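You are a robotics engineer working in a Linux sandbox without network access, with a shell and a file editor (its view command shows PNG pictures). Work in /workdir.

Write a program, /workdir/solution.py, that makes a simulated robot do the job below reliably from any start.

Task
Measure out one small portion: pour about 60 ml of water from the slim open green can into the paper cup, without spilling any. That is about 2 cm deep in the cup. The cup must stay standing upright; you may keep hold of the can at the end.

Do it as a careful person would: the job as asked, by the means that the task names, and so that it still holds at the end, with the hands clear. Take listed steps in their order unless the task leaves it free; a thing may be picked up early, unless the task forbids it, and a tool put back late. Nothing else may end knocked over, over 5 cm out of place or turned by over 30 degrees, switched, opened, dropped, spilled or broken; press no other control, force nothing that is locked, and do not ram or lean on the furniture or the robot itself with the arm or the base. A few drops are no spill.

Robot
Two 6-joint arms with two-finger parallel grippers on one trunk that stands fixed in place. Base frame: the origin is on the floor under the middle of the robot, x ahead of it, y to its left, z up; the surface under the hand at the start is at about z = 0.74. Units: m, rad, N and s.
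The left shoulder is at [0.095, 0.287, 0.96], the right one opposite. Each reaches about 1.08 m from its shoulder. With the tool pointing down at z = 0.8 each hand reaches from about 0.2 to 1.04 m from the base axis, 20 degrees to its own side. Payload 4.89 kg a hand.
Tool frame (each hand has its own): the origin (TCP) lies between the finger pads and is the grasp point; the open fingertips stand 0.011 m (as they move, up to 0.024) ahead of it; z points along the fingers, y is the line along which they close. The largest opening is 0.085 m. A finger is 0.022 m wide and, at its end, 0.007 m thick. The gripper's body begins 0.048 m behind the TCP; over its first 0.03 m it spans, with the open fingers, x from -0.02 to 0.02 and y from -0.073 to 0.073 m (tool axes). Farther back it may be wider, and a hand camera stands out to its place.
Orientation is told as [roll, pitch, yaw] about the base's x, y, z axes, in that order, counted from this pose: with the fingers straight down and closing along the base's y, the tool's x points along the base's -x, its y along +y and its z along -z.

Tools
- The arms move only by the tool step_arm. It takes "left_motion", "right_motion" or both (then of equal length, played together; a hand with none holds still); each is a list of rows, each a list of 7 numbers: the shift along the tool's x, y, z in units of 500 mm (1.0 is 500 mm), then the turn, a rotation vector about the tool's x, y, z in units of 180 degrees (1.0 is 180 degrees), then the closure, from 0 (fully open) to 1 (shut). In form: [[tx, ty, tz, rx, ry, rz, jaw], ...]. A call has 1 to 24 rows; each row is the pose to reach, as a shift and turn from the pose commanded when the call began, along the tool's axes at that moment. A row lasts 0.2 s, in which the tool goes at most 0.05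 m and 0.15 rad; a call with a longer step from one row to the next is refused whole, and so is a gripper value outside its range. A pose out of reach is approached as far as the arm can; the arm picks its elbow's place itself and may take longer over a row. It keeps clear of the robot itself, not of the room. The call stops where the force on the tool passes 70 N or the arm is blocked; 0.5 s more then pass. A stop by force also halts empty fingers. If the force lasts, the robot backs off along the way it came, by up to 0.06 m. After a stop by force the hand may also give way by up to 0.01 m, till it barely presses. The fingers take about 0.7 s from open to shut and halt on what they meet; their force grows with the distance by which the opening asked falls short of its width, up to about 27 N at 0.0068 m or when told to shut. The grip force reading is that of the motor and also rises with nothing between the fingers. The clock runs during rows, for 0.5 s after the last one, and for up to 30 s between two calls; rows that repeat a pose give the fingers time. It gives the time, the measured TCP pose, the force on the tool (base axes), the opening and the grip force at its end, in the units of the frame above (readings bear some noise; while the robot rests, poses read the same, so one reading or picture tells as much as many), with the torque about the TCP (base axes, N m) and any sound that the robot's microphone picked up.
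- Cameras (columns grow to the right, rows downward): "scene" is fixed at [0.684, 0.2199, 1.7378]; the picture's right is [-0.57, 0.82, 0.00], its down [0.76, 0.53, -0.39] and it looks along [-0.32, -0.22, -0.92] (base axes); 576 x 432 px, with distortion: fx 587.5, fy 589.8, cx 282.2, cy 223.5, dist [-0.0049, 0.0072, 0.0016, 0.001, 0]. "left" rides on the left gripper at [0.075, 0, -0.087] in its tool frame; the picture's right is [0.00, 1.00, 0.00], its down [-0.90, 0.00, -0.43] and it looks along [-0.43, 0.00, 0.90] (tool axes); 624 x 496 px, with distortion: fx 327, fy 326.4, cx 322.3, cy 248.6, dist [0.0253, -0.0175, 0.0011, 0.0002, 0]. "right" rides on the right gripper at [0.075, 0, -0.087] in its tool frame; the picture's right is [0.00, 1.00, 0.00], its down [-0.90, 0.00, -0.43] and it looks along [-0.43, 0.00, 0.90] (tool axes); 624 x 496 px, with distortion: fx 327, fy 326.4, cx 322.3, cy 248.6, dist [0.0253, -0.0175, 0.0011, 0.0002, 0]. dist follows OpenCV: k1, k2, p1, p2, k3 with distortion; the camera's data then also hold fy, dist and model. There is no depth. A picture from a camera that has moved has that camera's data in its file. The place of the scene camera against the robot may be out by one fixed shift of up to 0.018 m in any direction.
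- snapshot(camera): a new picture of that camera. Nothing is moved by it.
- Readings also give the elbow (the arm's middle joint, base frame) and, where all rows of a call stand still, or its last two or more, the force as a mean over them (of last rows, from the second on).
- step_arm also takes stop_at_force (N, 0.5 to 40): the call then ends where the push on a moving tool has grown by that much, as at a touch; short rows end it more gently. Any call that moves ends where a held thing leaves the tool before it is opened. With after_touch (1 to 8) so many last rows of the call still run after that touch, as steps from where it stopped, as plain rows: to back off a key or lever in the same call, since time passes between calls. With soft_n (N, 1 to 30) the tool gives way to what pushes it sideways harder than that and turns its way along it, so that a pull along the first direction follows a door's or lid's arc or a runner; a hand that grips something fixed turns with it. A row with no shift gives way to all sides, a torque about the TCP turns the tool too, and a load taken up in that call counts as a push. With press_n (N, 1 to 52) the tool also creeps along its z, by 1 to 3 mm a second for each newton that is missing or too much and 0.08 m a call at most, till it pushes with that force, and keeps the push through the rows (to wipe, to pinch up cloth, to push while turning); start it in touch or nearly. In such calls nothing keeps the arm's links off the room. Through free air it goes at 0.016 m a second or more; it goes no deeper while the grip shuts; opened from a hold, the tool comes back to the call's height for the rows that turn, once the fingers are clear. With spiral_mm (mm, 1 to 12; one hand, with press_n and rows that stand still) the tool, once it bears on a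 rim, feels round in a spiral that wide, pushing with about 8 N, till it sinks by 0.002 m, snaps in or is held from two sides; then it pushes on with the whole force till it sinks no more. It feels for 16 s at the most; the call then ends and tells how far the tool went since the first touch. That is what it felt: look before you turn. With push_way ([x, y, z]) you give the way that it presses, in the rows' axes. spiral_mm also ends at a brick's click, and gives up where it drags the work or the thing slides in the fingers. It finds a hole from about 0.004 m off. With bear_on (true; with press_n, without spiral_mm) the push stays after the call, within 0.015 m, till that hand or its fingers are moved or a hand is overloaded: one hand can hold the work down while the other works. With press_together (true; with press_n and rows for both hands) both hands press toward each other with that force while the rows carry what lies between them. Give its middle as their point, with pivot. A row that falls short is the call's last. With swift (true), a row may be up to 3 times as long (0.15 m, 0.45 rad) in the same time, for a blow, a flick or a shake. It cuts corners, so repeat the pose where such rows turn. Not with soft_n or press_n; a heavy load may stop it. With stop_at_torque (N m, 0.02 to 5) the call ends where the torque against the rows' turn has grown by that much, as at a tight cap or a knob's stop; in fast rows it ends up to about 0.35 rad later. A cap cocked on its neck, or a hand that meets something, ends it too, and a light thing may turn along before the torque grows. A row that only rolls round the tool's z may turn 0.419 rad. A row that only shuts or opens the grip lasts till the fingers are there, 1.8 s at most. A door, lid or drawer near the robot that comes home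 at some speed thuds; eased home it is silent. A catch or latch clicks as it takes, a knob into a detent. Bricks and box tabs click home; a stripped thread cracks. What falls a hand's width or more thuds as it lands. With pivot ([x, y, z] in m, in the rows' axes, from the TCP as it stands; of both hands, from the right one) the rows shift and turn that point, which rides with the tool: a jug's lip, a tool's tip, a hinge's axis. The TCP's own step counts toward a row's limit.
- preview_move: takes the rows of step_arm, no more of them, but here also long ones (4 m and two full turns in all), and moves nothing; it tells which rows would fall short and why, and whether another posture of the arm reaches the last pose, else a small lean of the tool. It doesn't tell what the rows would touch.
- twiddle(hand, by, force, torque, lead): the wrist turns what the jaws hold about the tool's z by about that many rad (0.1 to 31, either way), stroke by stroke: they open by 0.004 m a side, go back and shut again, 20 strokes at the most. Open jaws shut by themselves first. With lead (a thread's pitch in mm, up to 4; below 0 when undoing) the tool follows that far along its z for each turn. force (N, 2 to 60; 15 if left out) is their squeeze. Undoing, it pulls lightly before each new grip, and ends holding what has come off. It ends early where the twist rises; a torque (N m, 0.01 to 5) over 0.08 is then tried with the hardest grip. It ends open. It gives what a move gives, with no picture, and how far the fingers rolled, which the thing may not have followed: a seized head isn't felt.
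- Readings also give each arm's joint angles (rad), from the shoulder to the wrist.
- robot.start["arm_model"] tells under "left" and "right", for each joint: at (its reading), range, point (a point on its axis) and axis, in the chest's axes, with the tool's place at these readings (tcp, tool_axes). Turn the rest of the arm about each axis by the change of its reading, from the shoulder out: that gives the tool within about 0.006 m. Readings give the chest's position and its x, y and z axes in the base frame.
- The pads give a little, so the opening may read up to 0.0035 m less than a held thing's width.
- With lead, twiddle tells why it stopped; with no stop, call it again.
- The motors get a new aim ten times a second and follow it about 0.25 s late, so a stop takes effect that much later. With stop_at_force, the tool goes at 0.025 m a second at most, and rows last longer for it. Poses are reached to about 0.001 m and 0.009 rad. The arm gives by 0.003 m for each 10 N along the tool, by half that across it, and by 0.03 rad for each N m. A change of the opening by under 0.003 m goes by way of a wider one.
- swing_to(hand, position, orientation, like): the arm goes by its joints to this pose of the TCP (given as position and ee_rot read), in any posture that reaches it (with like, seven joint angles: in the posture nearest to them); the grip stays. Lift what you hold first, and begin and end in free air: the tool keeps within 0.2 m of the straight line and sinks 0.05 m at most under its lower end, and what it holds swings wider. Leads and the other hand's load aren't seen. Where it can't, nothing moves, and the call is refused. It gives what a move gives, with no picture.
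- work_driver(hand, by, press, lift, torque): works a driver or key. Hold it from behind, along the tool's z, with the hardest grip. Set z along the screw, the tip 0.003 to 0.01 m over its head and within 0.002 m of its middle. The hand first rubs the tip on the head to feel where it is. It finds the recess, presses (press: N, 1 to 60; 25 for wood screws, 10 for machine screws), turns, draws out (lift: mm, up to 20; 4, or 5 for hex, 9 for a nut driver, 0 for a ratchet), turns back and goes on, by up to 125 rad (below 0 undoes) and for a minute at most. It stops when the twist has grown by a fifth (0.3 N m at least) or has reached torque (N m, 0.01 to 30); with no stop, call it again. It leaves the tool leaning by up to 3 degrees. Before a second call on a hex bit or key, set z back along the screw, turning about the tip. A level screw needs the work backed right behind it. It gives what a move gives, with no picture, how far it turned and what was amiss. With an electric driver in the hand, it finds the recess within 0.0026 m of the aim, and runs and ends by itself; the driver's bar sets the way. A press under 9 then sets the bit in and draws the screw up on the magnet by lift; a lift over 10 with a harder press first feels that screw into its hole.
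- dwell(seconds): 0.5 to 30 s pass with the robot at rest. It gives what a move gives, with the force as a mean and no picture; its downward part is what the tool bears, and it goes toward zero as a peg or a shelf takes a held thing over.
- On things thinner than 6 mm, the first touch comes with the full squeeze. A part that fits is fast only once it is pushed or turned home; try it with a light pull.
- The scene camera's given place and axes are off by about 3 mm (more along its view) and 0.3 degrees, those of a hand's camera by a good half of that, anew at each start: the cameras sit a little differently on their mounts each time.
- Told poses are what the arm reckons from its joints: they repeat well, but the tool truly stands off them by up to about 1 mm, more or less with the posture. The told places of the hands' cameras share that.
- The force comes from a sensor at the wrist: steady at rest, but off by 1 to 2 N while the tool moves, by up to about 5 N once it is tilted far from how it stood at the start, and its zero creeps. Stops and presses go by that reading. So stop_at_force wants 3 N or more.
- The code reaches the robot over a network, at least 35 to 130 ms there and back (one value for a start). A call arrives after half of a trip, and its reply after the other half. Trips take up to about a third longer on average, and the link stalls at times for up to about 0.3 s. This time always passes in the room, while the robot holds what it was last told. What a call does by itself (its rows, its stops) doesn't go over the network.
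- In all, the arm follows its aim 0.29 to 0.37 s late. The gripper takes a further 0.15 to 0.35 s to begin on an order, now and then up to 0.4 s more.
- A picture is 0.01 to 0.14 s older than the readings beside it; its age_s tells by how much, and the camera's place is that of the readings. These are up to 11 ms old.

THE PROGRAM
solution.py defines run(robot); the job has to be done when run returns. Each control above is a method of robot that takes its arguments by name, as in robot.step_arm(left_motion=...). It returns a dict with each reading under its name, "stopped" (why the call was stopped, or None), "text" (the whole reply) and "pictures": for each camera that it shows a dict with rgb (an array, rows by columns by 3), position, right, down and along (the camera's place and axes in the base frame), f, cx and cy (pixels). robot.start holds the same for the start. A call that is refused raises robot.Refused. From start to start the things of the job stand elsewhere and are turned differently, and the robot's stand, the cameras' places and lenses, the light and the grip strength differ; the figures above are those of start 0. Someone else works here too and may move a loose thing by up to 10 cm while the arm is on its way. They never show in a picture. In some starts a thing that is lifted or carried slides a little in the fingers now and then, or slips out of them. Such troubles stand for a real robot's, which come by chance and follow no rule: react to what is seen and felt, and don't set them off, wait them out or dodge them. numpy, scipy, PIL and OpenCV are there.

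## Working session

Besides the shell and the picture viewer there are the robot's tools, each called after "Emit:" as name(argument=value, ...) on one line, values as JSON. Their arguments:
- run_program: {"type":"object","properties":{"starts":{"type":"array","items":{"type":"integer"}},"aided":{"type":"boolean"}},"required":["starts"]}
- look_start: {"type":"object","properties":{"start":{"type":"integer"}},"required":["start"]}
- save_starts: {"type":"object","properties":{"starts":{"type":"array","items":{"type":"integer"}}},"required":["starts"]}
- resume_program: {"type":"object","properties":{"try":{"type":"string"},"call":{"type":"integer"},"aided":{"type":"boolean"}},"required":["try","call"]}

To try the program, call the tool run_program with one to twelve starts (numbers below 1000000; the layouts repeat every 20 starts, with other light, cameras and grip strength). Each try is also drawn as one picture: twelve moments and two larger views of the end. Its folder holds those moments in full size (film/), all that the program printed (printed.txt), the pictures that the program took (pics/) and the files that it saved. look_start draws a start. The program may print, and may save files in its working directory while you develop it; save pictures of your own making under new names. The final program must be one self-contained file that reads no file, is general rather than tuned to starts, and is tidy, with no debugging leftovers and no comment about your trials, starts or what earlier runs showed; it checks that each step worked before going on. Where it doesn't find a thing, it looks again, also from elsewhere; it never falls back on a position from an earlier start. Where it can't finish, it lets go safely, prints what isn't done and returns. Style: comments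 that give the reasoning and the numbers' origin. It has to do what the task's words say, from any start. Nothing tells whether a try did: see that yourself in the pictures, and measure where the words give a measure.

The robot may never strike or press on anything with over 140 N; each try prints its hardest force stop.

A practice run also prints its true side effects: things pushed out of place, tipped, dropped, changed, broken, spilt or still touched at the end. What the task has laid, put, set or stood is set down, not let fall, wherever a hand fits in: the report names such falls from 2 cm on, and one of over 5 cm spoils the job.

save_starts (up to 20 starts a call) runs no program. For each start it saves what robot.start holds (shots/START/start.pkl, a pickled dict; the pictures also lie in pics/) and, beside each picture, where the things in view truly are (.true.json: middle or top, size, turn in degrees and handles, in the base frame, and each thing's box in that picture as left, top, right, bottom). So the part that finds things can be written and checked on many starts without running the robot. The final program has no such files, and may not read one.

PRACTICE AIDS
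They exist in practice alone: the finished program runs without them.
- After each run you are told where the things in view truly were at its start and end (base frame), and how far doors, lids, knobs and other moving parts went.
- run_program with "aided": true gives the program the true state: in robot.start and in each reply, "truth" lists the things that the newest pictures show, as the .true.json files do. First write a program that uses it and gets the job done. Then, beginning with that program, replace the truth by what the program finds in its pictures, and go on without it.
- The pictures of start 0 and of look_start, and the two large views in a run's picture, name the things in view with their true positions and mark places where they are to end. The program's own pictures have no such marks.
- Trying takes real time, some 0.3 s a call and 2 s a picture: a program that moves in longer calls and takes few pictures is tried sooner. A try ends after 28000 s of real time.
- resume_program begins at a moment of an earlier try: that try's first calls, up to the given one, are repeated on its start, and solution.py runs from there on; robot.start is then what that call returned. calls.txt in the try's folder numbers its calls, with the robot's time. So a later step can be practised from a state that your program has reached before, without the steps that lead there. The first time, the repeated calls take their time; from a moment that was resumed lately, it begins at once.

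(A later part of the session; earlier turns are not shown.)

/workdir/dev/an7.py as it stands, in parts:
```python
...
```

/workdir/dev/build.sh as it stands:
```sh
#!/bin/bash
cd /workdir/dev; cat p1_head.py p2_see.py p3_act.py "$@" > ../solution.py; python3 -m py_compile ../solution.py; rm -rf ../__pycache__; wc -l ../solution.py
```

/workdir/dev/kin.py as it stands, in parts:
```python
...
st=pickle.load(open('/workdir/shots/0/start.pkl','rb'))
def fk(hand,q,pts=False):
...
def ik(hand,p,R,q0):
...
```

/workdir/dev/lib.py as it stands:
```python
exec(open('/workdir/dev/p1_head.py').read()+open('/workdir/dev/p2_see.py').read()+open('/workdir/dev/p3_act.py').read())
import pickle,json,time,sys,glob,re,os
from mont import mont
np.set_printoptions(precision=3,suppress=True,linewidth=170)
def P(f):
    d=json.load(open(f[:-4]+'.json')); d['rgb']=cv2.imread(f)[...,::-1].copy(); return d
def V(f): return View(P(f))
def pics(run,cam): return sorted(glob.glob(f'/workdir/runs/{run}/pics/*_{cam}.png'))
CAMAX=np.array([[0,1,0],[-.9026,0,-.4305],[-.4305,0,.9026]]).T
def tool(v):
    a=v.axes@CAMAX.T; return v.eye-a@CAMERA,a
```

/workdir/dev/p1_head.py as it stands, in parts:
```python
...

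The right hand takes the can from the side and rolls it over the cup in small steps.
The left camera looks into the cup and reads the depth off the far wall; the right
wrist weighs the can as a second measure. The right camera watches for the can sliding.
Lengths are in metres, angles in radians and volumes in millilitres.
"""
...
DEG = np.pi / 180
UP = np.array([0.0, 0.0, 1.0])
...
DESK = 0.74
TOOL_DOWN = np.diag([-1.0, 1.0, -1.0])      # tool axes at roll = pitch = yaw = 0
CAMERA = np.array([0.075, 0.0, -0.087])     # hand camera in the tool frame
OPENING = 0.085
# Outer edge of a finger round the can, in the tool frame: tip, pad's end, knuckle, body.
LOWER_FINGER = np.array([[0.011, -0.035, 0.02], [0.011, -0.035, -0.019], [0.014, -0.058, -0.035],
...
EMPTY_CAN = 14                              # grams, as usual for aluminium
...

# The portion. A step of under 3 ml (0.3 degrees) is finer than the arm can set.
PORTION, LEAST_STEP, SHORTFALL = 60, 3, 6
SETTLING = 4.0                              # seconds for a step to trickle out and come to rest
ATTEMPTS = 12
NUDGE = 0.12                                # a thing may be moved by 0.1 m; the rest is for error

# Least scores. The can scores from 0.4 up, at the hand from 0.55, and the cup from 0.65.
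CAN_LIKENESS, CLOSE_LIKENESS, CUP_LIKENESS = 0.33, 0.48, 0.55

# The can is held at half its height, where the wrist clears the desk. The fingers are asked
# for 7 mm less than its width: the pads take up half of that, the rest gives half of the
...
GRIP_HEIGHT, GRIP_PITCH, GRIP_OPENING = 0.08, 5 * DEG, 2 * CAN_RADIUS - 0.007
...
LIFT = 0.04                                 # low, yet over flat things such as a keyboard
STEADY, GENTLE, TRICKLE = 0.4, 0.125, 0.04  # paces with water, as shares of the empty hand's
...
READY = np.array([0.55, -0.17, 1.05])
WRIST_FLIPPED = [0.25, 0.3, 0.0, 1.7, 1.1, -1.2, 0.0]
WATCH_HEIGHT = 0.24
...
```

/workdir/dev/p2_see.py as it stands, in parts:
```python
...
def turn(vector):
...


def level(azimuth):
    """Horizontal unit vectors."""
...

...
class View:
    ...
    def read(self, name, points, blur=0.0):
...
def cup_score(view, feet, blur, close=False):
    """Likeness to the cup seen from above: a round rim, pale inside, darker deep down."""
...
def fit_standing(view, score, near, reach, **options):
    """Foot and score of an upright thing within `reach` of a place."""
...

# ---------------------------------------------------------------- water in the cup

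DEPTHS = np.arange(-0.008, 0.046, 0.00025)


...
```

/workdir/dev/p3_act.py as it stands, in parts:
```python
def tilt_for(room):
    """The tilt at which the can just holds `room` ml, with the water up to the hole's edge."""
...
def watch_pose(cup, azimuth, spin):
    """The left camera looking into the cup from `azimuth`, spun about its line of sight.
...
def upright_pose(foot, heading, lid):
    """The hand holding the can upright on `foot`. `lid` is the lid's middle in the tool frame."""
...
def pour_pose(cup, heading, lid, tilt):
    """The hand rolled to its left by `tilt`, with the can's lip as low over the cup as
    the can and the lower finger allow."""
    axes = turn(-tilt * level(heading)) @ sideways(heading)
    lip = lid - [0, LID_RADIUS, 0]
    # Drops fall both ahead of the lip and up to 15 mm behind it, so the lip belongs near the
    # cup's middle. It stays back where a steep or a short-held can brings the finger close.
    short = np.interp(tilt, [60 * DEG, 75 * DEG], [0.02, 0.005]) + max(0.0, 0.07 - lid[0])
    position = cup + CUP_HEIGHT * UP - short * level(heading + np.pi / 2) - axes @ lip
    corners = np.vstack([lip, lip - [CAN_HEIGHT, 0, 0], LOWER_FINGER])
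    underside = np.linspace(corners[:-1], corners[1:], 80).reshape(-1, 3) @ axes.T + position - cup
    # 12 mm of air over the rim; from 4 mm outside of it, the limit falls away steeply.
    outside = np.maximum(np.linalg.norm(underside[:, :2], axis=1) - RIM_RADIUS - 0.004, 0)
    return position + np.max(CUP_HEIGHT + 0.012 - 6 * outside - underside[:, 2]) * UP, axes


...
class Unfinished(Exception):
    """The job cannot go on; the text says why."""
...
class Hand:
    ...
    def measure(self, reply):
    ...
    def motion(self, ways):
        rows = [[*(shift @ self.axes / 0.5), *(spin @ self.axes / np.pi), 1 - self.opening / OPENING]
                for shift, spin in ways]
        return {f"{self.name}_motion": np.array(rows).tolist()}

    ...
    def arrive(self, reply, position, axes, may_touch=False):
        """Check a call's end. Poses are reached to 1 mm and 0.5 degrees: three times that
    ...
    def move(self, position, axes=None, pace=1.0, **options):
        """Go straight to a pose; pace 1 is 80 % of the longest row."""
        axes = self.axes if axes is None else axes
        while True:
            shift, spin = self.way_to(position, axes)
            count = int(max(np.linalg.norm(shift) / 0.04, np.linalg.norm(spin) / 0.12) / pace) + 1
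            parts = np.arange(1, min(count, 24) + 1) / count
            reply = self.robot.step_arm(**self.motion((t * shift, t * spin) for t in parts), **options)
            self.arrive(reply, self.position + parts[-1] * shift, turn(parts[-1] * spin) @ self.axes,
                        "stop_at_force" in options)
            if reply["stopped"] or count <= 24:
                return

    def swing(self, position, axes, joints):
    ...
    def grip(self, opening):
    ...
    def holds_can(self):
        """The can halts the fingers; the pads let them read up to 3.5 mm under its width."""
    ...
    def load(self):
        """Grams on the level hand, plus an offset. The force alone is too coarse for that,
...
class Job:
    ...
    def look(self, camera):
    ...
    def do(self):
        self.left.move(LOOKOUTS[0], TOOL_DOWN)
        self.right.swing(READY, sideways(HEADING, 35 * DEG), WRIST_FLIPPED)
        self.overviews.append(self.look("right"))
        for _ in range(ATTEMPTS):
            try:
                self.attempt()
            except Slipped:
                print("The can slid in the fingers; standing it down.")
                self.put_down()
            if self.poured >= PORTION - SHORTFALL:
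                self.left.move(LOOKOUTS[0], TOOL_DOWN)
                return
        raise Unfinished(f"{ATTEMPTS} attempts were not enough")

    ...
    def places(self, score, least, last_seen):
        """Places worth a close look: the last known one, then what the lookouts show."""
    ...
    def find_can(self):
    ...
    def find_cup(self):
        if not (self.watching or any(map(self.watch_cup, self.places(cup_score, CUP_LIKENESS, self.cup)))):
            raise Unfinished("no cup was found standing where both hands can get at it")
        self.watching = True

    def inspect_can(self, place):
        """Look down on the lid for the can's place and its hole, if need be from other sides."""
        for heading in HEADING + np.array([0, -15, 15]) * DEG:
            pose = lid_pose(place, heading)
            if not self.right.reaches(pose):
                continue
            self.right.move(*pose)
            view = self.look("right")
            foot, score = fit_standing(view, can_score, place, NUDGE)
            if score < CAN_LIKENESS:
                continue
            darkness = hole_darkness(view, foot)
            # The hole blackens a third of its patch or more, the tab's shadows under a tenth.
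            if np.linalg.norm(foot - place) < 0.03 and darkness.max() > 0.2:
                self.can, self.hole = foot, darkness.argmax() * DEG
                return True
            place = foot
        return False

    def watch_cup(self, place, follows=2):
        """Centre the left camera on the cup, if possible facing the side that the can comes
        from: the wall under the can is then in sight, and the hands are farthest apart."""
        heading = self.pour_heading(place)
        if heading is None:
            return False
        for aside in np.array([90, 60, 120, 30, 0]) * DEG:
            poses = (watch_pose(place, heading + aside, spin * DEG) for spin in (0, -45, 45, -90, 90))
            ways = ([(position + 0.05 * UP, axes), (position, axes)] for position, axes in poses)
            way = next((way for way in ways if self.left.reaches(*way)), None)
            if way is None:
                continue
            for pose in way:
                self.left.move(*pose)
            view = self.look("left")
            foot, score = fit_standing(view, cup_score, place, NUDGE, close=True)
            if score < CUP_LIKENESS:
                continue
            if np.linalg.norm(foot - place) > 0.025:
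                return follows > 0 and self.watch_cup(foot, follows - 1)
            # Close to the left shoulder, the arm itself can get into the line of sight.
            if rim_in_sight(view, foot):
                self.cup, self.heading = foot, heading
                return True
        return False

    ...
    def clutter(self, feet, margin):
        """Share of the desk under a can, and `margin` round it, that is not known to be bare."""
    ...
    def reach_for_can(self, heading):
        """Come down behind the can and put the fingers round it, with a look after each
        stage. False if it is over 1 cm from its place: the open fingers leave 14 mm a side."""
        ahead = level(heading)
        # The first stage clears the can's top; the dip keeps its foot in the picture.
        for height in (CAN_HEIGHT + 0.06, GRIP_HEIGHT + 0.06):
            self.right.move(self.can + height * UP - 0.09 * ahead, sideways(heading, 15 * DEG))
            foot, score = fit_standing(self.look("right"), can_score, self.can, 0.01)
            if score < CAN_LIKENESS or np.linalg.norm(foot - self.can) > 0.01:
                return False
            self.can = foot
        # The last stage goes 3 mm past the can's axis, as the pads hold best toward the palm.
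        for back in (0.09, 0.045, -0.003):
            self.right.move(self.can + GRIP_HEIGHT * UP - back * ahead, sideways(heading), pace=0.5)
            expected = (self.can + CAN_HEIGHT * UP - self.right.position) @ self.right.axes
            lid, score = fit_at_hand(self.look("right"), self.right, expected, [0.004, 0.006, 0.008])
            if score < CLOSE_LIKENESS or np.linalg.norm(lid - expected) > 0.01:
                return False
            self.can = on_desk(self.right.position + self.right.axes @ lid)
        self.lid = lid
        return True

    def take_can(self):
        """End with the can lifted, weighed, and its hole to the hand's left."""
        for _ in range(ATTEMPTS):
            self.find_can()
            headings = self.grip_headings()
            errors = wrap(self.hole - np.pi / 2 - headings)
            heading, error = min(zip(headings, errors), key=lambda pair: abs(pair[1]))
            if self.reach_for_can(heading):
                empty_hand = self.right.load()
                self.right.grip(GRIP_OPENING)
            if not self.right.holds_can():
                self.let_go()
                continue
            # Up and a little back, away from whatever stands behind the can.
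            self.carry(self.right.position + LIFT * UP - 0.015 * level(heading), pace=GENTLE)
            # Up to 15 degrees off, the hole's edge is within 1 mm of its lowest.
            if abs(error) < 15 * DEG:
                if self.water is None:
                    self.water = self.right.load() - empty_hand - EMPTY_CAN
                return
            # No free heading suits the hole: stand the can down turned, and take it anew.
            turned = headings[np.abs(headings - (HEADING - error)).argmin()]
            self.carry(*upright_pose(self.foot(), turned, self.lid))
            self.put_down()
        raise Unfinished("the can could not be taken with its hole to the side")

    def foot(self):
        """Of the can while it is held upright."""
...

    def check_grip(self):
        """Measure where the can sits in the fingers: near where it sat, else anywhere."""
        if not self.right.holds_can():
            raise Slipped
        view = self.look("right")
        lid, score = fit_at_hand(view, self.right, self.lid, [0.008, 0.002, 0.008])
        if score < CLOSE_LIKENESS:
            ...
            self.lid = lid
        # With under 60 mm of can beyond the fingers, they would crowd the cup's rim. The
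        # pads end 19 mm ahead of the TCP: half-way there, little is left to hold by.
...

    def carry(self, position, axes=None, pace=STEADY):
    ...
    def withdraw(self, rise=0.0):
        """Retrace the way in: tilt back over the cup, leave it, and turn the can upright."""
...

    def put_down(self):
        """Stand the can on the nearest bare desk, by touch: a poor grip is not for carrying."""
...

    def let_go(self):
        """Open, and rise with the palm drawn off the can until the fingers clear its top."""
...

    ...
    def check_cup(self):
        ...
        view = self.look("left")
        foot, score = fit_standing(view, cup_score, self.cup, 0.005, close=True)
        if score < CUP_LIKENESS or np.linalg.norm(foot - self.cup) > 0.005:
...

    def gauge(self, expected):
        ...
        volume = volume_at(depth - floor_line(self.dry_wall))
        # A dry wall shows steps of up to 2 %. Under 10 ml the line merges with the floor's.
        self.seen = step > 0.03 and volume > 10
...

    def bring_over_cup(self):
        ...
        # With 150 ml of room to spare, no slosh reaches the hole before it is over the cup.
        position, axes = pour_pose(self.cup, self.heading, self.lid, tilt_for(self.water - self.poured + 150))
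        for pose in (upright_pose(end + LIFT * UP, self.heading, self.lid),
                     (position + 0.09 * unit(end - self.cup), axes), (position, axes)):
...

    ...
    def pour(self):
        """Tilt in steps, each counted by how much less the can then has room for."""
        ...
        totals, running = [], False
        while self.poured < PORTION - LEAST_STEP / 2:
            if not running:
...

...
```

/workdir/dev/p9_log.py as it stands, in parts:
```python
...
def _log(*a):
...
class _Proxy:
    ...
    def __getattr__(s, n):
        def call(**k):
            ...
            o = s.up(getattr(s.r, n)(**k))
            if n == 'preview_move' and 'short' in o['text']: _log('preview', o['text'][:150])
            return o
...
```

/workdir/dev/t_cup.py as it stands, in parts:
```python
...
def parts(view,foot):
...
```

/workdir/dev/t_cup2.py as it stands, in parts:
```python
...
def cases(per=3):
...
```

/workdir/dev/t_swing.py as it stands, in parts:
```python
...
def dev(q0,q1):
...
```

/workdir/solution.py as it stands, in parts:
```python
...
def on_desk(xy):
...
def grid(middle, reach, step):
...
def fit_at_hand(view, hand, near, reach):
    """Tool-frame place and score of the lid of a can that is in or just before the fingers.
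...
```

```bash
cd /workdir/dev && cat >> t_swing.py <<'E'
print()
for roll in (30,45,60):
  for p in ([.55,-.17,1.05],[.55,-.17,1.1],[.55,-.17,1.15]):
    q0,e=ik('right',np.array(p),Rot.from_rotvec([roll*D,0,0]).as_matrix()@DOWN,st['right_joint angles']); print(roll,p,q0,'%.3f %.3f %.3f'%dev(q0,q1)[:3],dev(q0,q1)[3], fk('right',q0,True)[2][3:].ravel())
E
python3 t_swing.py | tail -9
```

```text
30 [0.55, -0.17, 1.05] [-0.011  0.04  -0.     1.854  1.887  1.047 -0.013] 0.177 0.177 0.000 [ 0.497 -0.05   1.169] [ 0.077 -0.413  1.385  0.449 -0.417  1.26   0.45  -0.29   1.26   0.55  -0.241  1.173]
30 [0.55, -0.17, 1.1] [-0.011  0.009 -0.     1.753  1.756  1.047 -0.013] 0.162 0.177 0.000 [ 0.498 -0.05   1.194] [ 0.064 -0.413  1.385  0.449 -0.417  1.31   0.45  -0.29   1.31   0.55  -0.241  1.223]
30 [0.55, -0.17, 1.15] [-0.011 -0.006 -0.     1.64   1.628  1.047 -0.013] 0.149 0.176 0.000 [ 0.5   -0.05   1.219] [ 0.058 -0.413  1.385  0.449 -0.417  1.36   0.45  -0.29   1.36   0.55  -0.241  1.273]
45 [0.55, -0.17, 1.05] [-0.114  0.041  0.     1.928  1.856  0.792 -0.161] 0.149 0.149 0.000 [ 0.535 -0.076  1.164] [ 0.078 -0.415  1.385  0.437 -0.456  1.232  0.451 -0.33   1.232  0.55  -0.27   1.15 ]
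45 [0.55, -0.17, 1.1] [-0.114  0.001  0.     1.835  1.722  0.792 -0.161] 0.131 0.149 0.000 [ 0.534 -0.076  1.19 ] [ 0.061 -0.413  1.385  0.437 -0.456  1.282  0.451 -0.33   1.282  0.55  -0.27   1.2  ]
45 [0.55, -0.17, 1.15] [-0.114 -0.023 -0.     1.728  1.591  0.792 -0.161] 0.117 0.149 0.000 [ 0.536 -0.076  1.214] [ 0.051 -0.412  1.385  0.437 -0.456  1.332  0.451 -0.33   1.332  0.55  -0.27   1.25 ]
60 [0.55, -0.17, 1.05] [-0.194  0.072  0.     1.979  1.728  0.555 -0.375] 0.122 0.122 0.000 [ 0.566 -0.103  1.15 ] [ 0.091 -0.419  1.384  0.433 -0.486  1.203  0.457 -0.361  1.203  0.55  -0.293  1.121]
60 [0.55, -0.17, 1.1] [-0.194  0.022 -0.     1.893  1.592  0.555 -0.375] 0.103 0.122 0.000 [ 0.565 -0.102  1.176] [ 0.07  -0.415  1.385  0.433 -0.486  1.253  0.457 -0.361  1.253  0.55  -0.293  1.171]
60 [0.55, -0.17, 1.15] [-0.194 -0.012  0.     1.794  1.459  0.555 -0.375] 0.088 0.122 0.000 [ 0.566 -0.102  1.201] [ 0.056 -0.412  1.385  0.433 -0.486  1.303  0.457 -0.361  1.303  0.55  -0.293  1.221]
```

```bash
cd /workdir/dev && python3 - <<'E'
h=open('p1_head.py').read()
old=h[h.index("# Least scores."):h.index("# The can is held at half")]
h=h.replace(old,'''# Least scores, set between those of the thing itself and those of anything else on the desk.
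CAN_LIKENESS, CLOSE_CAN_LIKENESS = 0.33, 0.48
CUP_LIKENESS, CLOSE_CUP_LIKENESS = 0.55, 0.45

''')
h=h.replace("WRIST_FLIPPED = [0.25, 0.3, 0.0, 1.7, 1.1, -1.2, 0.0]","WRIST_FLIPPED = [0.0, 0.1, 0.0, 1.8, -0.4, -1.0, -0.4]      # joints at READY, by the arm's model")
open('p1_head.py','w').write(h)
s=open('p3_act.py').read()
s=s.replace("CLOSE_LIKENESS","CLOSE_CAN_LIKENESS").replace("score < CUP_LIKENESS","score < CLOSE_CUP_LIKENESS")
s=s.replace("fit_standing(view, cup_score, self.cup, 0.005, close=True)","fit_standing(view, cup_score, self.cup, 0.02, close=True)")
s=s.replace('''        self.right.swing(READY,''','''        # Flipping the wrist takes the hand 0.23 m off the straight line, more than a swing
        # may; with the first 50 degrees done beforehand it is 0.14 m.
        self.right.move(READY, turn([50 * DEG, 0, 0]) @ TOOL_DOWN)
        self.right.swing(READY,''')
open('p3_act.py','w').write(s)
s=open('p9_log.py').read()
s=s.replace("            if n == 'preview_move'","            if n == 'swing_to': _log('joints', o['right_joint angles'])\n            if n == 'preview_move'")
open('p9_log.py','w').write(s)
E
cat > t_cup4.py <<'E'
from t_cup2 import *
# best false close score anywhere in the watch pictures, away from the cup
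out=[]
for run,cup,v in cases():
    def sc(view,feet,blur,close): return np.where(np.linalg.norm(feet-cup,axis=1)>.02,cup_score(view,feet,blur,close),0)
    g,s=fit_standing(v,sc,cup,.2,close=True); out.append((s,np.linalg.norm(g-cup)))
print(np.array(sorted(out)[::-1][:12]).T)
E
python3 t_cup4.py
cat > x_fault.py <<'E'

_run3 = run
def run(robot):
    x = round(robot.start['right_position'][0], 3)
    def once(cls, name, before=None, after=None, when=lambda s: True):
        f = getattr(cls, name); st = {'done': False}
        def g(self, *a, **k):
            go = not st['done'] and when(self)
            if go: st['done'] = True; _log('FAULT', name)
            if go and before: before(self)
            r = f(self, *a, **k)
            if go and after: after(self)
            return r
        setattr(cls, name, g)
    def shift_can(d):
        def f(self): self.can = self.can + d
        return f
    def shift_cup(d):
        def f(self): self.cup = self.cup + d; self.left.move(self.left.position + d)
        return f
    if abs(x - 0.549) < 0.0006:      # 18: can and cup out of place
        once(Job, 'find_can', after=shift_can(np.array([-0.03, 0.09, 0])))
        once(Job, 'check_cup', before=shift_cup(np.array([0.03, 0.09, 0])))
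        once(Job, 'check_cup', before=shift_cup(np.array([-0.02, 0.03, 0])), when=lambda s: s.seen)
    elif abs(x - 0.497) < 0.0006:    # 3: nothing found at first; gives up in mid pour
        global likely_places
        lp = likely_places; n = {}
        def lp2(v, sc, least):
            n[sc] = n.get(sc, 0) + 1
            return lp(v, sc, least) if n[sc] > (3 if sc is cup_score else 2) else []
        likely_places = lp2
        def boom(self): raise Unfinished('test')
        once(Job, 'check_cup', before=boom, when=lambda s: s.seen)
    else:                            # the hole is turned away first
        def spoil(self):
            for k in range(2):
                self.find_can(); self.reach_for_can(60 * DEG); self.right.grip(GRIP_OPENING)
                self.carry(self.right.position + LIFT * UP - 0.01 * level(1.0), pace=GENTLE)
                self.carry(*upright_pose(self.foot(), 10 * DEG, self.lid)); self.put_down()
        once(Job, 'take_can', before=spoil)
    _run3(robot)
E
./build.sh p9_log.py x_fault.py
```

```text
[[0.385 0.375 0.36  0.357 0.356 0.352 0.332 0.33  0.326 0.322 0.311 0.311]
 [0.148 0.148 0.257 0.218 0.216 0.208 0.089 0.205 0.24  0.166 0.223 0.166]]
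979 ../solution.py
```

Emit:
run_program(starts=[18,3,6])

```text
start 18: the program ran to its end; ended at 240 s after 192 calls; force stops 0; side effects: none; picture: runs/021_start18/film.png
truly, at the start (base frame, m): open slim can middle [0.664, -0.079, 0.817], turned -143.0 degrees; paper cup middle [0.397, 0.212, 0.796], turned -146.0 degrees; back sanitizer bottle pump middle [0.529, 0.37, 0.942], slid to -0.0 (shut 0.0, open 0.013); front sanitizer bottle pump middle [0.5, 0.462, 0.95], slid to -0.0 (shut 0.0, open 0.013); back sanitizer bottle middle [0.532, 0.372, 0.831], turned -160.0 degrees; front sanitizer bottle middle [0.497, 0.459, 0.835], turned 172.0 degrees; space key middle [0.639, -0.001, 0.754], slid to 0.0 (shut 0.0, open 0.003); alt key middle [0.58, 0.039, 0.754], slid to 0.0 (shut 0.0, open 0.003); letter b key middle [0.648, 0.016, 0.755], slid to 0.0 (shut 0.0, open 0.003); letter v key middle [0.632, 0.027, 0.755], slid to 0.0 (shut 0.0, open 0.003); letter n key middle [0.664, 0.005, 0.755], slid to 0.0 (shut 0.0, open 0.003); letter c key middle [0.617, 0.037, 0.755], slid to 0.0 (shut 0.0, open 0.003); second alt key middle [0.698, -0.041, 0.754], slid to 0.0 (shut 0.0, open 0.003); function key middle [0.561, 0.052, 0.754], slid to 0.0 (shut 0.0, open 0.003); letter m key middle [0.679, -0.005, 0.755], slid to 0.0 (shut 0.0, open 0.003); letter x key middle [0.601, 0.048, 0.755], slid to 0.0 (shut 0.0, open 0.003)
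truly, at the end (base frame, m): open slim can middle [0.488, 0.048, 0.857], turned -155.0 degrees; paper cup middle [0.397, 0.212, 0.796], turned -146.0 degrees; control key middle [0.541, 0.066, 0.754], slid to 0.0 (shut 0.0, open 0.003); function key middle [0.561, 0.052, 0.754], slid to 0.0 (shut 0.0, open 0.003); shift key middle [0.56, 0.076, 0.755], slid to 0.0 (shut 0.0, open 0.003); caps key middle [0.566, 0.094, 0.756], slid to 0.0 (shut 0.0, open 0.003); alt key middle [0.58, 0.039, 0.754], slid to 0.0 (shut 0.0, open 0.003); letter z key middle [0.585, 0.059, 0.755], slid to 0.0 (shut 0.0, open 0.003); letter a key middle [0.588, 0.08, 0.756], slid to 0.0 (shut 0.0, open 0.003); tab key middle [0.575, 0.112, 0.757], slid to 0.0 (shut 0.0, open 0.003); letter x key middle [0.601, 0.048, 0.755], slid to 0.0 (shut 0.0, open 0.003); letter q key middle [0.595, 0.098, 0.757], slid to 0.0 (shut 0.0, open 0.003); letter s key middle [0.604, 0.069, 0.756], slid to 0.0 (shut 0.0, open 0.003); tick key middle [0.582, 0.13, 0.758], slid to 0.0 (shut 0.0, open 0.003); letter w key middle [0.61, 0.087, 0.757], slid to 0.0 (shut 0.0, open 0.003); one key middle [0.597, 0.119, 0.758], slid to 0.0 (shut 0.0, open 0.003)
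truly, parts that move: back sanitizer bottle pump slides from 0 (shut) to 13 (open) mm: -0 at the start, -0 to -0 on the way, -0 at the end; front sanitizer bottle pump slides from 0 (shut) to 13 (open) mm: -0 at the start, -0 to -0 on the way, -0 at the end; space key slides from 0 (shut) to 3 (open) mm: 0 at the start, 0 to 0 on the way, 0 at the end; alt key slides from 0 (shut) to 3 (open) mm: 0 at the start, 0 to 0 on the way, 0 at the end; letter b key slides from 0 (shut) to 3 (open) mm: 0 at the start, 0 to 0 on the way, 0 at the end; letter v key slides from 0 (shut) to 3 (open) mm: 0 at the start, 0 to 0 on the way, 0 at the end; letter n key slides from 0 (shut) to 3 (open) mm: 0 at the start, 0 to 0 on the way, 0 at the end; letter c key slides from 0 (shut) to 3 (open) mm: 0 at the start, 0 to 0 on the way, 0 at the end
The cup has moved; looking for it again.
The cup has moved; looking for it again.
Poured about 59 ml, going by the water line.

start 3: the program ran to its end; ended at 142 s after 123 calls; force stops 0; side effects: none; picture: runs/021_start3/film.png
truly, at the start (base frame, m): open slim can middle [0.714, -0.08, 0.817], turned -143.0 degrees; paper cup middle [0.39, -0.059, 0.796], turned 170.0 degrees; back sanitizer bottle pump middle [0.579, 0.37, 0.942], slid to -0.0 (shut 0.0, open 0.013); front sanitizer bottle pump middle [0.55, 0.461, 0.95], slid to -0.0 (shut 0.0, open 0.013); back sanitizer bottle middle [0.583, 0.371, 0.831], turned -160.0 degrees; tick key middle [0.632, 0.13, 0.758], slid to 0.0 (shut 0.0, open 0.003); tab key middle [0.625, 0.111, 0.757], slid to 0.0 (shut 0.0, open 0.003); escape key middle [0.644, 0.148, 0.759], slid to 0.0 (shut 0.0, open 0.003); caps key middle [0.616, 0.094, 0.756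], slid to 0.0 (shut 0.0, open 0.003); one key middle [0.648, 0.119, 0.758], slid to 0.0 (shut 0.0, open 0.003); shift key middle [0.61, 0.076, 0.755], slid to 0.0 (shut 0.0, open 0.003); control key middle [0.591, 0.066, 0.754], slid to 0.0 (shut 0.0, open 0.003); letter q key middle [0.645, 0.098, 0.757], slid to 0.0 (shut 0.0, open 0.003); letter a key middle [0.638, 0.08, 0.756], slid to 0.0 (shut 0.0, open 0.003); two key middle [0.663, 0.108, 0.758], slid to 0.0 (shut 0.0, open 0.003); function one key middle [0.676, 0.126, 0.759], slid to 0.0 (shut 0.0, open 0.003)
truly, at the end (base frame, m): open slim can middle [0.543, -0.177, 0.817], turned -133.0 degrees; paper cup middle [0.39, -0.059, 0.796], turned 170.0 degrees; space key middle [0.689, -0.001, 0.754], slid to 0.0 (shut 0.0, open 0.003); alt key middle [0.63, 0.039, 0.754], slid to 0.0 (shut 0.0, open 0.003); function key middle [0.611, 0.052, 0.754], slid to 0.0 (shut 0.0, open 0.003); control key middle [0.591, 0.066, 0.754], slid to 0.0 (shut 0.0, open 0.003); second alt key middle [0.748, -0.041, 0.754], slid to 0.0 (shut 0.0, open 0.003); letter v key middle [0.682, 0.026, 0.755], slid to 0.0 (shut 0.0, open 0.003); letter c key middle [0.667, 0.037, 0.755], slid to 0.0 (shut 0.0, open 0.003); letter b key middle [0.698, 0.016, 0.755], slid to 0.0 (shut 0.0, open 0.003); chair left armrest middle [0.545, -0.454, 0.752], slid to 0.065 (shut 0.0, open 0.07); letter x key middle [0.651, 0.048, 0.755], slid to 0.0 (shut 0.0, open 0.003); letter n key middle [0.714, 0.005, 0.755], slid to 0.0 (shut 0.0, open 0.003); letter z key middle [0.635, 0.058, 0.755], slid to 0.0 (shut 0.0, open 0.003); letter m key middle [0.729, -0.006, 0.755], slid to 0.0 (shut 0.0, open 0.003); system key middle [0.768, -0.055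, 0.754], slid to 0.0 (shut 0.0, open 0.003)
truly, parts that move: back sanitizer bottle pump slides from 0 (shut) to 13 (open) mm: -0 at the start, -0 to -0 on the way, -0 at the end; front sanitizer bottle pump slides from 0 (shut) to 13 (open) mm: -0 at the start, -0 to -0 on the way, -0 at the end; tick key slides from 0 (shut) to 3 (open) mm: 0 at the start, 0 to 0 on the way, 0 at the end; tab key slides from 0 (shut) to 3 (open) mm: 0 at the start, 0 to 0 on the way, 0 at the end; escape key slides from 0 (shut) to 3 (open) mm: 0 at the start, 0 to 0 on the way, 0 at the end; caps key slides from 0 (shut) to 3 (open) mm: 0 at the start, 0 to 0 on the way, 0 at the end; one key slides from 0 (shut) to 3 (open) mm: 0 at the start, 0 to 0 on the way, 0 at the end; shift key slides from 0 (shut) to 3 (open) mm: 0 at the start, 0 to 0 on the way, 0 at the end
Not done: about 20 of 60 ml are poured, and test.

start 6: the program ran to its end; ended at 268 s after 193 calls; force stops 0; side effects: none; picture: runs/021_start6/film.png
truly, at the start (base frame, m): open slim can middle [0.664, -0.029, 0.817], turned -143.0 degrees; paper cup middle [0.226, 0.085, 0.796], turned -175.0 degrees; back sanitizer bottle pump middle [0.529, 0.42, 0.942], slid to -0.0 (shut 0.0, open 0.013); front sanitizer bottle pump middle [0.5, 0.512, 0.95], slid to -0.0 (shut 0.0, open 0.013); back sanitizer bottle middle [0.532, 0.422, 0.831], turned -160.0 degrees; marker cap middle [0.53, 0.319, 0.75], turned 46.0 degrees; front sanitizer bottle middle [0.497, 0.509, 0.835], turned 172.0 degrees; marker middle [0.563, 0.285, 0.749], turned 46.0 degrees; escape key middle [0.594, 0.198, 0.759], slid to 0.0 (shut 0.0, open 0.003); tick key middle [0.582, 0.18, 0.758],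 slid to 0.0 (shut 0.0, open 0.003); tab key middle [0.575, 0.162, 0.757], slid to 0.0 (shut 0.0, open 0.003); one key middle [0.597, 0.169, 0.758], slid to 0.0 (shut 0.0, open 0.003); caps key middle [0.566, 0.144, 0.756], slid to 0.0 (shut 0.0, open 0.003); function one key middle [0.626, 0.177, 0.759], slid to 0.0 (shut 0.0, open 0.003); letter q key middle [0.595, 0.148, 0.757], slid to 0.0 (shut 0.0, open 0.003); two key middle [0.613, 0.158, 0.758], slid to 0.0 (shut 0.0, open 0.003)
truly, at the end (base frame, m): open slim can middle [0.403, 0.015, 0.859], turned -125.0 degrees; paper cup middle [0.226, 0.085, 0.796], turned -175.0 degrees; control key middle [0.541, 0.116, 0.754], slid to 0.0 (shut 0.0, open 0.003); function key middle [0.561, 0.102, 0.754], slid to 0.0 (shut 0.0, open 0.003); shift key middle [0.56, 0.126, 0.755], slid to 0.0 (shut 0.0, open 0.003); alt key middle [0.58, 0.089, 0.754], slid to 0.0 (shut 0.0, open 0.003); back sanitizer bottle pump middle [0.529, 0.42, 0.942], slid to -0.0 (shut 0.0, open 0.013); letter z key middle [0.585, 0.109, 0.755], slid to 0.0 (shut 0.0, open 0.003); caps key middle [0.566, 0.144, 0.756], slid to 0.0 (shut 0.0, open 0.003); front sanitizer bottle pump middle [0.5, 0.512, 0.95], slid to -0.0 (shut 0.0, open 0.013); letter x key middle [0.601, 0.098, 0.755], slid to 0.0 (shut 0.0, open 0.003); letter a key middle [0.588, 0.13, 0.756], slid to 0.0 (shut 0.0, open 0.003); tab key middle [0.575, 0.162, 0.757], slid to 0.0 (shut 0.0, open 0.003); letter s key middle [0.604, 0.119, 0.756], slid to 0.0 (shut 0.0, open 0.003); letter c key middle [0.617, 0.087, 0.755], slid to 0.0 (shut 0.0, open 0.003); letter q key middle [0.595, 0.148, 0.757], slid to 0.0 (shut 0.0, open 0.003)
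truly, parts that move: back sanitizer bottle pump slides from 0 (shut) to 13 (open) mm: -0 at the start, -0 to -0 on the way, -0 at the end; front sanitizer bottle pump slides from 0 (shut) to 13 (open) mm: -0 at the start, -0 to -0 on the way, -0 at the end; escape key slides from 0 (shut) to 3 (open) mm: 0 at the start, 0 to 0 on the way, 0 at the end; tick key slides from 0 (shut) to 3 (open) mm: 0 at the start, 0 to 0 on the way, 0 at the end; tab key slides from 0 (shut) to 3 (open) mm: 0 at the start, 0 to 0 on the way, 0 at the end; one key slides from 0 (shut) to 3 (open) mm: 0 at the start, 0 to 0 on the way, 0 at the end; caps key slides from 0 (shut) to 3 (open) mm: 0 at the start, 0 to 0 on the way, 0 at the end; function one key slides from 0 (shut) to 3 (open) mm: 0 at the start, 0 to 0 on the way, 0 at the end
Poured about 63 ml, going by the water line.
```

```bash
cd /workdir/dev && python3 summ.py 021; grep -hE "FAULT|joints|likely|inspect|watch_cup|preview|STOP" ../runs/021*/log.txt | cut -c1-150
```

```text
021_start3 can 0.46 0.59 0.68 0.65 cup 0.78 0.73 hole ['135 0.66'] held ['74/-10'] floor ['-0.5'] prev 0 head ['52', '52'] norim 0
    water 117.6 -> 117.6 10?(1) 20?(1) 20(7) tilt 79.22
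021_start6 can 0.43 0.51 0.64 0.64 cup 0.76 0.70 hole ['132 0.66', '95 0.35', '20 0.70', '122 0.42'] held ['73/-9'] floor ['1.0'] prev 0 head ['70'] norim 0
    water 92.1 -> 113.1 10?(3) 30(5) 41(6) 43(6) 47(7) 47(7) 55(6) 58(7) 55(7) 57(7) 63(7) 63(8) tilt 84.67
021_start18 can 0.46 -0.18 0.68 0.61 cup 0.65 0.24 hole ['135 0.71', '239 0.95', '133 0.75'] held ['74/-10'] floor ['-0.2'] prev 0 head ['30', '28', '30', '38', '30'] norim 0
    water 101.8 -> 113.0 16(7) 17(7) 18(8) 18(7) 18(7) 18(7) 26(7) 26(7) 30(8) 30(8) 50(7) 52(7) 52(7) 59(7) 59(7) tilt 84.18
   7.0 joints [-0.017, 0.059, 0.0, 1.827, -0.415, -1.028, -0.433]
   7.0 #4 likely cup_score [array([0.3966, 0.2253])]
  12.5 #9 watch_cup cup_score [0.3956 0.2111] d [ -1.  -14.1] score 0.77
  12.5 FAULT find_can
  12.5 #9 likely can_score [array([ 0.6623, -0.0784])]
  16.6 #12 inspect_can can_score [ 0.666  -0.0784] d [3.7 0. ] score 0.46
  21.7 #19 inspect_can can_score [ 0.6657 -0.079 ] d [ 29.7 -90.6] score 0.46
  23.4 #22 inspect_can can_score [ 0.6661 -0.079 ] d [0.4 0. ] score 0.48
  46.2 FAULT check_cup
  53.1 #52 watch_cup cup_score [0.3941 0.2117] d [-31.5 -89.4] score 0.65
  55.8 #57 watch_cup cup_score [0.3958 0.2114] d [ 1.6 -0.4] score 0.78
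 112.3 FAULT check_cup
 125.8 #120 watch_cup cup_score [0.3958 0.2114] d [ 20. -30.] score 0.73
 128.3 #125 watch_cup cup_score [0.3958 0.2117] d [0.  0.4] score 0.72
   8.1 joints [-0.019, 0.061, 0.0, 1.824, -0.421, -1.026, -0.438]
  14.5 #16 likely cup_score [array([ 0.3921, -0.065 ]), array([ 0.4393, -0.0214])]
  20.0 #21 watch_cup cup_score [ 0.3913 -0.0615] d [-0.9  3.5] score 0.78
  26.6 #29 likely can_score [array([ 0.7138, -0.0788])]
  30.7 #32 inspect_can can_score [ 0.7131 -0.0788] d [-0.6  0. ] score 0.46
  57.5 #58 watch_cup cup_score [ 0.3916 -0.0612] d [0.4 0.3] score 0.81
 126.7 FAULT check_cup
 139.2 STOP stopped in row 10 (right hand): the force on the tool changed by as much as was asked; the commanded pose now lies on the row's line, as f
   7.7 joints [-0.019, 0.058, 0.0, 1.829, -0.414, -1.028, -0.433]
   7.7 #4 likely cup_score [array([0.231 , 0.0809])]
  14.1 #9 watch_cup cup_score [0.2258 0.0846] d [-5.3  3.8] score 0.76
  14.1 FAULT take_can
  14.1 #9 likely can_score [array([ 0.666 , -0.0322])]
  18.7 #12 inspect_can can_score [ 0.665  -0.0287] d [-1.   3.5] score 0.43
  43.5 STOP stopped in row 10 (right hand): the force on the tool changed by as much as was asked; the commanded pose now lies on the row's line, as f
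  48.5 #34 inspect_can can_score [ 0.6591 -0.0338] d [-2.5  0. ] score 0.46
  73.3 STOP stopped in row 10 (right hand): the force on the tool changed by as much as was asked; the commanded pose now lies on the row's line, as f
  78.4 #56 inspect_can can_score [ 0.6535 -0.0406] d [-1.   0.9] score 0.43
 111.1 STOP stopped in row 10 (right hand): the force on the tool changed by as much as was asked; the commanded pose now lies on the row's line, as f
 116.8 #83 inspect_can can_score [ 0.6412 -0.0442] d [ 1.  -1.8] score 0.44
```

```bash
cd /workdir/dev && grep -E "LINE|gauge" ../runs/021_start18/log.txt | tail -20 | cut -c1-100; python3 an7.py 020 021
```

```text
 180.2 #160 LINE depth 6.3 floor -0.2 step 0.071 ml 17.7 tilt 79.92
 180.2    gauge expected 15.6 poured 17.7 seen True water 107.4
 186.9 #164 LINE depth 9.3 floor -0.2 step 0.070 ml 26.2 tilt 80.95
 186.9    gauge expected 25.6 poured 26.2 seen True water 107.4
 191.6 #166 LINE depth 9.0 floor -0.2 step 0.074 ml 25.5 tilt 80.95
 191.6    gauge expected 26.2 poured 25.5 seen True water 108.0
 198.3 #170 LINE depth 10.5 floor -0.2 step 0.080 ml 29.8 tilt 81.91
 198.3    gauge expected 36.2 poured 29.8 seen True water 108.0
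 203.0 #172 LINE depth 10.5 floor -0.2 step 0.077 ml 29.8 tilt 81.91
 203.0    gauge expected 36.2 poured 29.8 seen True water 108.0
 209.7 #176 LINE depth 17.3 floor -0.2 step 0.072 ml 49.9 tilt 83.21
 209.7    gauge expected 46.2 poured 49.9 seen True water 108.0
 214.4 #178 LINE depth 17.8 floor -0.2 step 0.072 ml 51.5 tilt 83.21
 214.4    gauge expected 49.9 poured 51.5 seen True water 111.7
 220.7 #182 LINE depth 18.0 floor -0.2 step 0.069 ml 52.2 tilt 83.66
 220.7    gauge expected 55.0 poured 52.2 seen True water 111.7
 227.2 #186 LINE depth 20.3 floor -0.2 step 0.068 ml 59.2 tilt 84.18
 227.2    gauge expected 58.0 poured 59.2 seen True water 111.7
 236.7 #190 LINE depth 20.3 floor -0.2 step 0.066 ml 59.2 tilt 0.21
 236.7    gauge expected 59.2 poured 59.2 seen True water 113.0
```

View /workdir/pics/m.png

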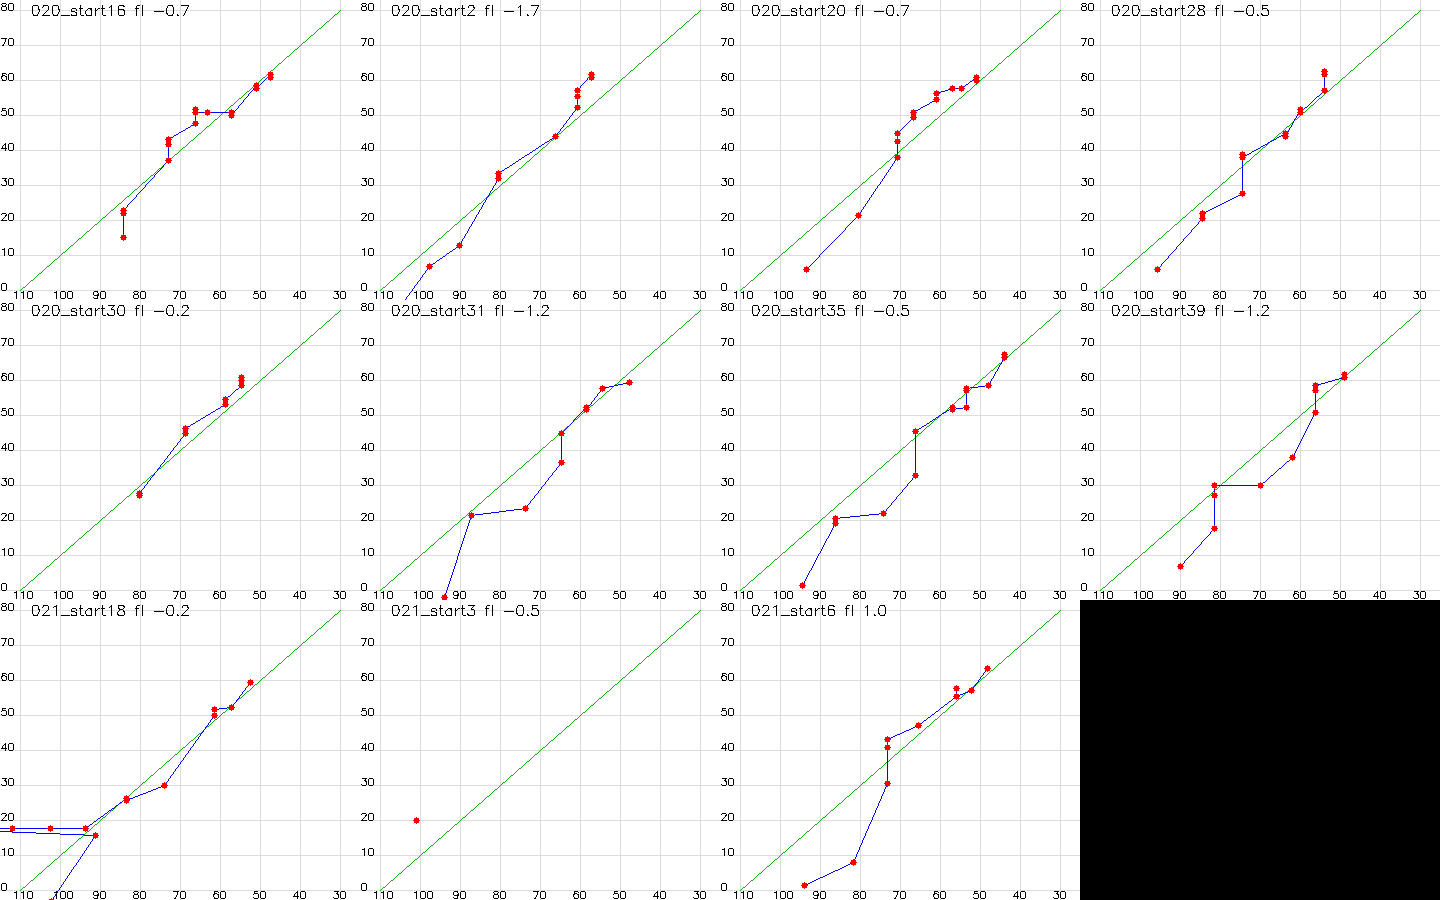

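```bash
cd /workdir/dev && python3 - <<'E'
def sub(f,*pairs):
    s=open(f).read()
    for a,b in pairs:
        assert s.count(a)==1,(f,a,s.count(a)); s=s.replace(a,b)
    open(f,'w').write(s)
sub('p1_head.py',
('''The right hand takes the can from the side and rolls it over the cup in small steps.
The left camera looks into the cup and reads the depth off the far wall; the right
wrist weighs the can as a second measure. The right camera watches for the can sliding.
''','''The right hand takes the can from the side, weighs it to know at which tilt it will begin
to run, and rolls it over the cup in small steps. After each step the left camera reads the
depth off the cup's far wall, and the right camera checks that the can has not slid.
Can and cup are found by fitting their shapes to the pictures.
'''),
('''# The portion. A step of under 3 ml (0.3 degrees) is finer than the arm can set.
PORTION, LEAST_STEP, SHORTFALL = 60, 3, 6
''','''# The portion. A step of under 3 ml (0.3 degrees) is finer than the arm can set, and a
# shortfall of under 6 ml (2 mm of depth) is not worth a second pour.
PORTION, LEAST_STEP, SHORTFALL = 60, 3, 6
'''),
('''ATTEMPTS = 12
''','''ATTEMPTS = 12                               # each slip or moved thing costs one
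'''))
sub('p2_see.py',("---- water in the cup","---- water"),
("DEPTHS = np.arange(-0.008, 0.046, 0.00025)\n","DEPTHS = np.arange(-0.008, 0.046, 0.00025)      # from under the cup's floor to over two portions\n"))
sub('p3_act.py',
('''    # Drops fall both ahead of the lip and up to 15 mm behind it, so the lip belongs near the
    # cup's middle. It stays back where a steep or a short-held can brings the finger close.
''','''    # A trickle may run ahead of the lip or cling and fall behind it, so the lip belongs near
    # the cup's middle. It stays back where a steep or a short-held can brings the finger close.
'''),
('''                if self.water is None:
                    self.water = self.right.load() - empty_hand - EMPTY_CAN
''','''                in_can = self.right.load() - empty_hand - EMPTY_CAN
                self.water = max(self.poured + in_can, PORTION)
'''),
("# A dry wall shows steps of up to 2 %. Under 10 ml the line merges with the floor's.","# Grain and shade make steps of up to 2 %. Under 10 ml the line merges with the floor's."),
("PORTION - LEAST_STEP / 2:","PORTION - LEAST_STEP:"))
E
./build.sh; cd ..; awk 'length>100{print FILENAME": "FNR": "length}' solution.py; python3 - <<'E'
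import ast,re,collections
s=open('/workdir/solution.py').read(); t=ast.parse(s)
names=collections.Counter(re.findall(r'\w+',s))
for n in ast.walk(t):
    nm=n.name if isinstance(n,(ast.FunctionDef,ast.ClassDef)) else n.id if isinstance(n,ast.Name) and isinstance(n.ctx,ast.Store) else n.attr if isinstance(n,ast.Attribute) and isinstance(n.ctx,ast.Store) else None
    if nm and names[nm]<2: print('unused',nm)
E
grep -nE "start|trial|tries|run[s ]|earlier|debug|open\(" solution.py
```

```text
885 ../solution.py
solution.py: 477: 101
solution.py: 508: 103
solution.py: 509: 101
solution.py: 609: 107
solution.py: 639: 102
solution.py: 706: 101
solution.py: 779: 106
solution.py: 825: 110
418:    # A trickle may run ahead of the lip or cling and fall behind it, so the lip belongs near
435:    """Where the can starts to roll. The lower finger swings toward the cup as it does, so
440:def route(start, end, bow):
441:    """Stages of up to 5 cm from start to end, on a curve that bows to the left by `bow`."""
442:    parts = np.linspace(0, 1, int(np.linalg.norm(end - start) / 0.05) + 2)[1:, None]
443:    aside = np.cross(UP, unit(end - start))
444:    return start + parts * (end - start) + bow * np.sin(np.pi * parts) * aside
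466:        self.position, self.axes = self.measure(robot.start)
546:        self.overviews = [View(picture) for picture in robot.start["pictures"].values()]
816:        start, height = on_desk(self.foot()), max(self.foot()[2] - DESK, LIFT)
818:        routes = [route(start, end, bow) for bow in (0, 0.025, -0.025, 0.05, -0.05)]
850:                    raise Unfinished("the can has run dry")
```

```bash
cd /workdir/dev && python3 - <<'E'
def sub(f,*pairs):
    s=open(f).read()
    for a,b in pairs:
        assert s.count(a)==1,(f,a,s.count(a)); s=s.replace(a,b)
    open(f,'w').write(s)
s=open('p3_act.py').read()
old_put=s[s.index("    def put_down"):s.index("    def let_go")]
old_grip=s[s.index("    def check_grip"):s.index("        # With under 60 mm")]
sub('p3_act.py',
('''        rows = [[*(shift @ self.axes / 0.5), *(spin @ self.axes / np.pi), 1 - self.opening / OPENING]
''','''        closure = 1 - self.opening / OPENING
        rows = [[*(shift @ self.axes / 0.5), *(spin @ self.axes / np.pi), closure]
'''),
('''        """Go straight to a pose; pace 1 is 80 % of the longest row."""''','''        """Go straight to a pose; pace 1 is 80 % of the longest row. True if ended by a touch."""'''),
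('''            parts = np.arange(1, min(count, 24) + 1) / count
            reply = self.robot.step_arm(**self.motion((t * shift, t * spin) for t in parts), **options)
            self.arrive(reply, self.position + parts[-1] * shift, turn(parts[-1] * spin) @ self.axes,
                        "stop_at_force" in options)
            if reply["stopped"] or count <= 24:
                return
''','''            ways = np.linspace(0, (shift, spin), count + 1)[1:MOST_ROWS + 1]
            reply = self.robot.step_arm(**self.motion(ways), **options)
            shift, spin = ways[-1]
            self.arrive(reply, self.position + shift, turn(spin) @ self.axes,
                        may_touch="stop_at_force" in options)
            if reply["stopped"] or count <= MOST_ROWS:
                return bool(reply["stopped"])
'''),
('''        if not (self.watching or any(map(self.watch_cup, self.places(cup_score, CUP_LIKENESS, self.cup)))):
''','''        if self.watching:
            return
        if not any(map(self.watch_cup, self.places(cup_score, CUP_LIKENESS, self.cup))):
'''),
('''        for aside in np.array([90, 60, 120, 30, 0]) * DEG:
            poses = (watch_pose(place, heading + aside, spin * DEG) for spin in (0, -45, 45, -90, 90))
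''','''        for azimuth in heading + np.array([90, 60, 120, 30, 0]) * DEG:
            poses = (watch_pose(place, azimuth, spin * DEG) for spin in (0, -45, 45, -90, 90))
'''),
('''            lid, score = fit_at_hand(self.look("right"), self.right, expected, [0.004, 0.006, 0.008])
''','''            view = self.look("right")
            lid, score = fit_at_hand(view, self.right, expected, [0.004, 0.006, 0.008])
'''),
('''        position, axes = pour_pose(self.cup, self.heading, self.lid, tilt_for(self.water - self.poured + 150))
''','''        tilt = tilt_for(self.water - self.poured + 150)
        position, axes = pour_pose(self.cup, self.heading, self.lid, tilt)
'''),
(old_grip,'''    def sees_held_can(self):
        """Measure where the can sits in the fingers: near where it sat, else anywhere."""
        view = self.look("right")
        for near, reach in (self.lid, [0.008, 0.002, 0.008]), ([0.045, 0, 0], [0.04, 0.002, 0.024]):
            lid, score = fit_at_hand(view, self.right, near, reach)
            if score >= CLOSE_CAN_LIKENESS:
                if np.linalg.norm(lid - self.lid) > 0.003:      # less is the fit's own scatter
                    self.lid = lid
                return True
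        return False

    def check_grip(self):
        if not (self.right.holds_can() and self.sees_held_can()):
            raise Slipped
'''),
(old_put,'''    def stand_can(self):
        """Lower it onto the nearest bare desk, by touch: a poor grip is not for carrying."""
        here = on_desk(self.foot())
        spots = on_desk(grid(here[:2], 0.15, 0.005))
        # Leave room for the fingers to open, and to come back, beside the cup.
        spots = spots[np.linalg.norm(spots - self.cup, axis=1) > 0.16]
        spot = spots[np.argmin(np.linalg.norm(spots - here, axis=1) + self.clutter(spots, 0.003))]
        if np.linalg.norm(spot - here) > 0.001:
            self.right.move(self.right.position + 0.01 * UP, pace=GENTLE)
            self.right.move(self.right.position + spot - here, pace=GENTLE)
        # Aim 1 cm too low; 5 N stands well out of the sensor's 2 N of error. A weak grip
        # may give way before that, but the can's foot is then seen to stay on the desk.
        too_low = on_desk(self.right.position) + (GRIP_HEIGHT - 0.01) * UP
        touched = self.right.move(too_low, pace=GENTLE, stop_at_force=5)
        if not (touched or self.sees_held_can() and self.foot()[2] > DESK - 0.005):
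            raise Unfinished("the can met no desk to stand on")

    def put_down(self):
        with contextlib.suppress(Slipped):      # a can that has left the fingers is down already
            self.withdraw()
            if self.right.holds_can():
                self.stand_can()
        self.can = on_desk(self.foot())
        self.let_go()

'''))
sub('p1_head.py',("OPENING = 0.085\n","OPENING, MOST_ROWS = 0.085, 24\n"))
E
./build.sh; awk 'length>100{print FILENAME": "FNR": "length}' ../solution.py; ./build.sh p9_log.py
```

```text
899 ../solution.py
954 ../solution.py
```

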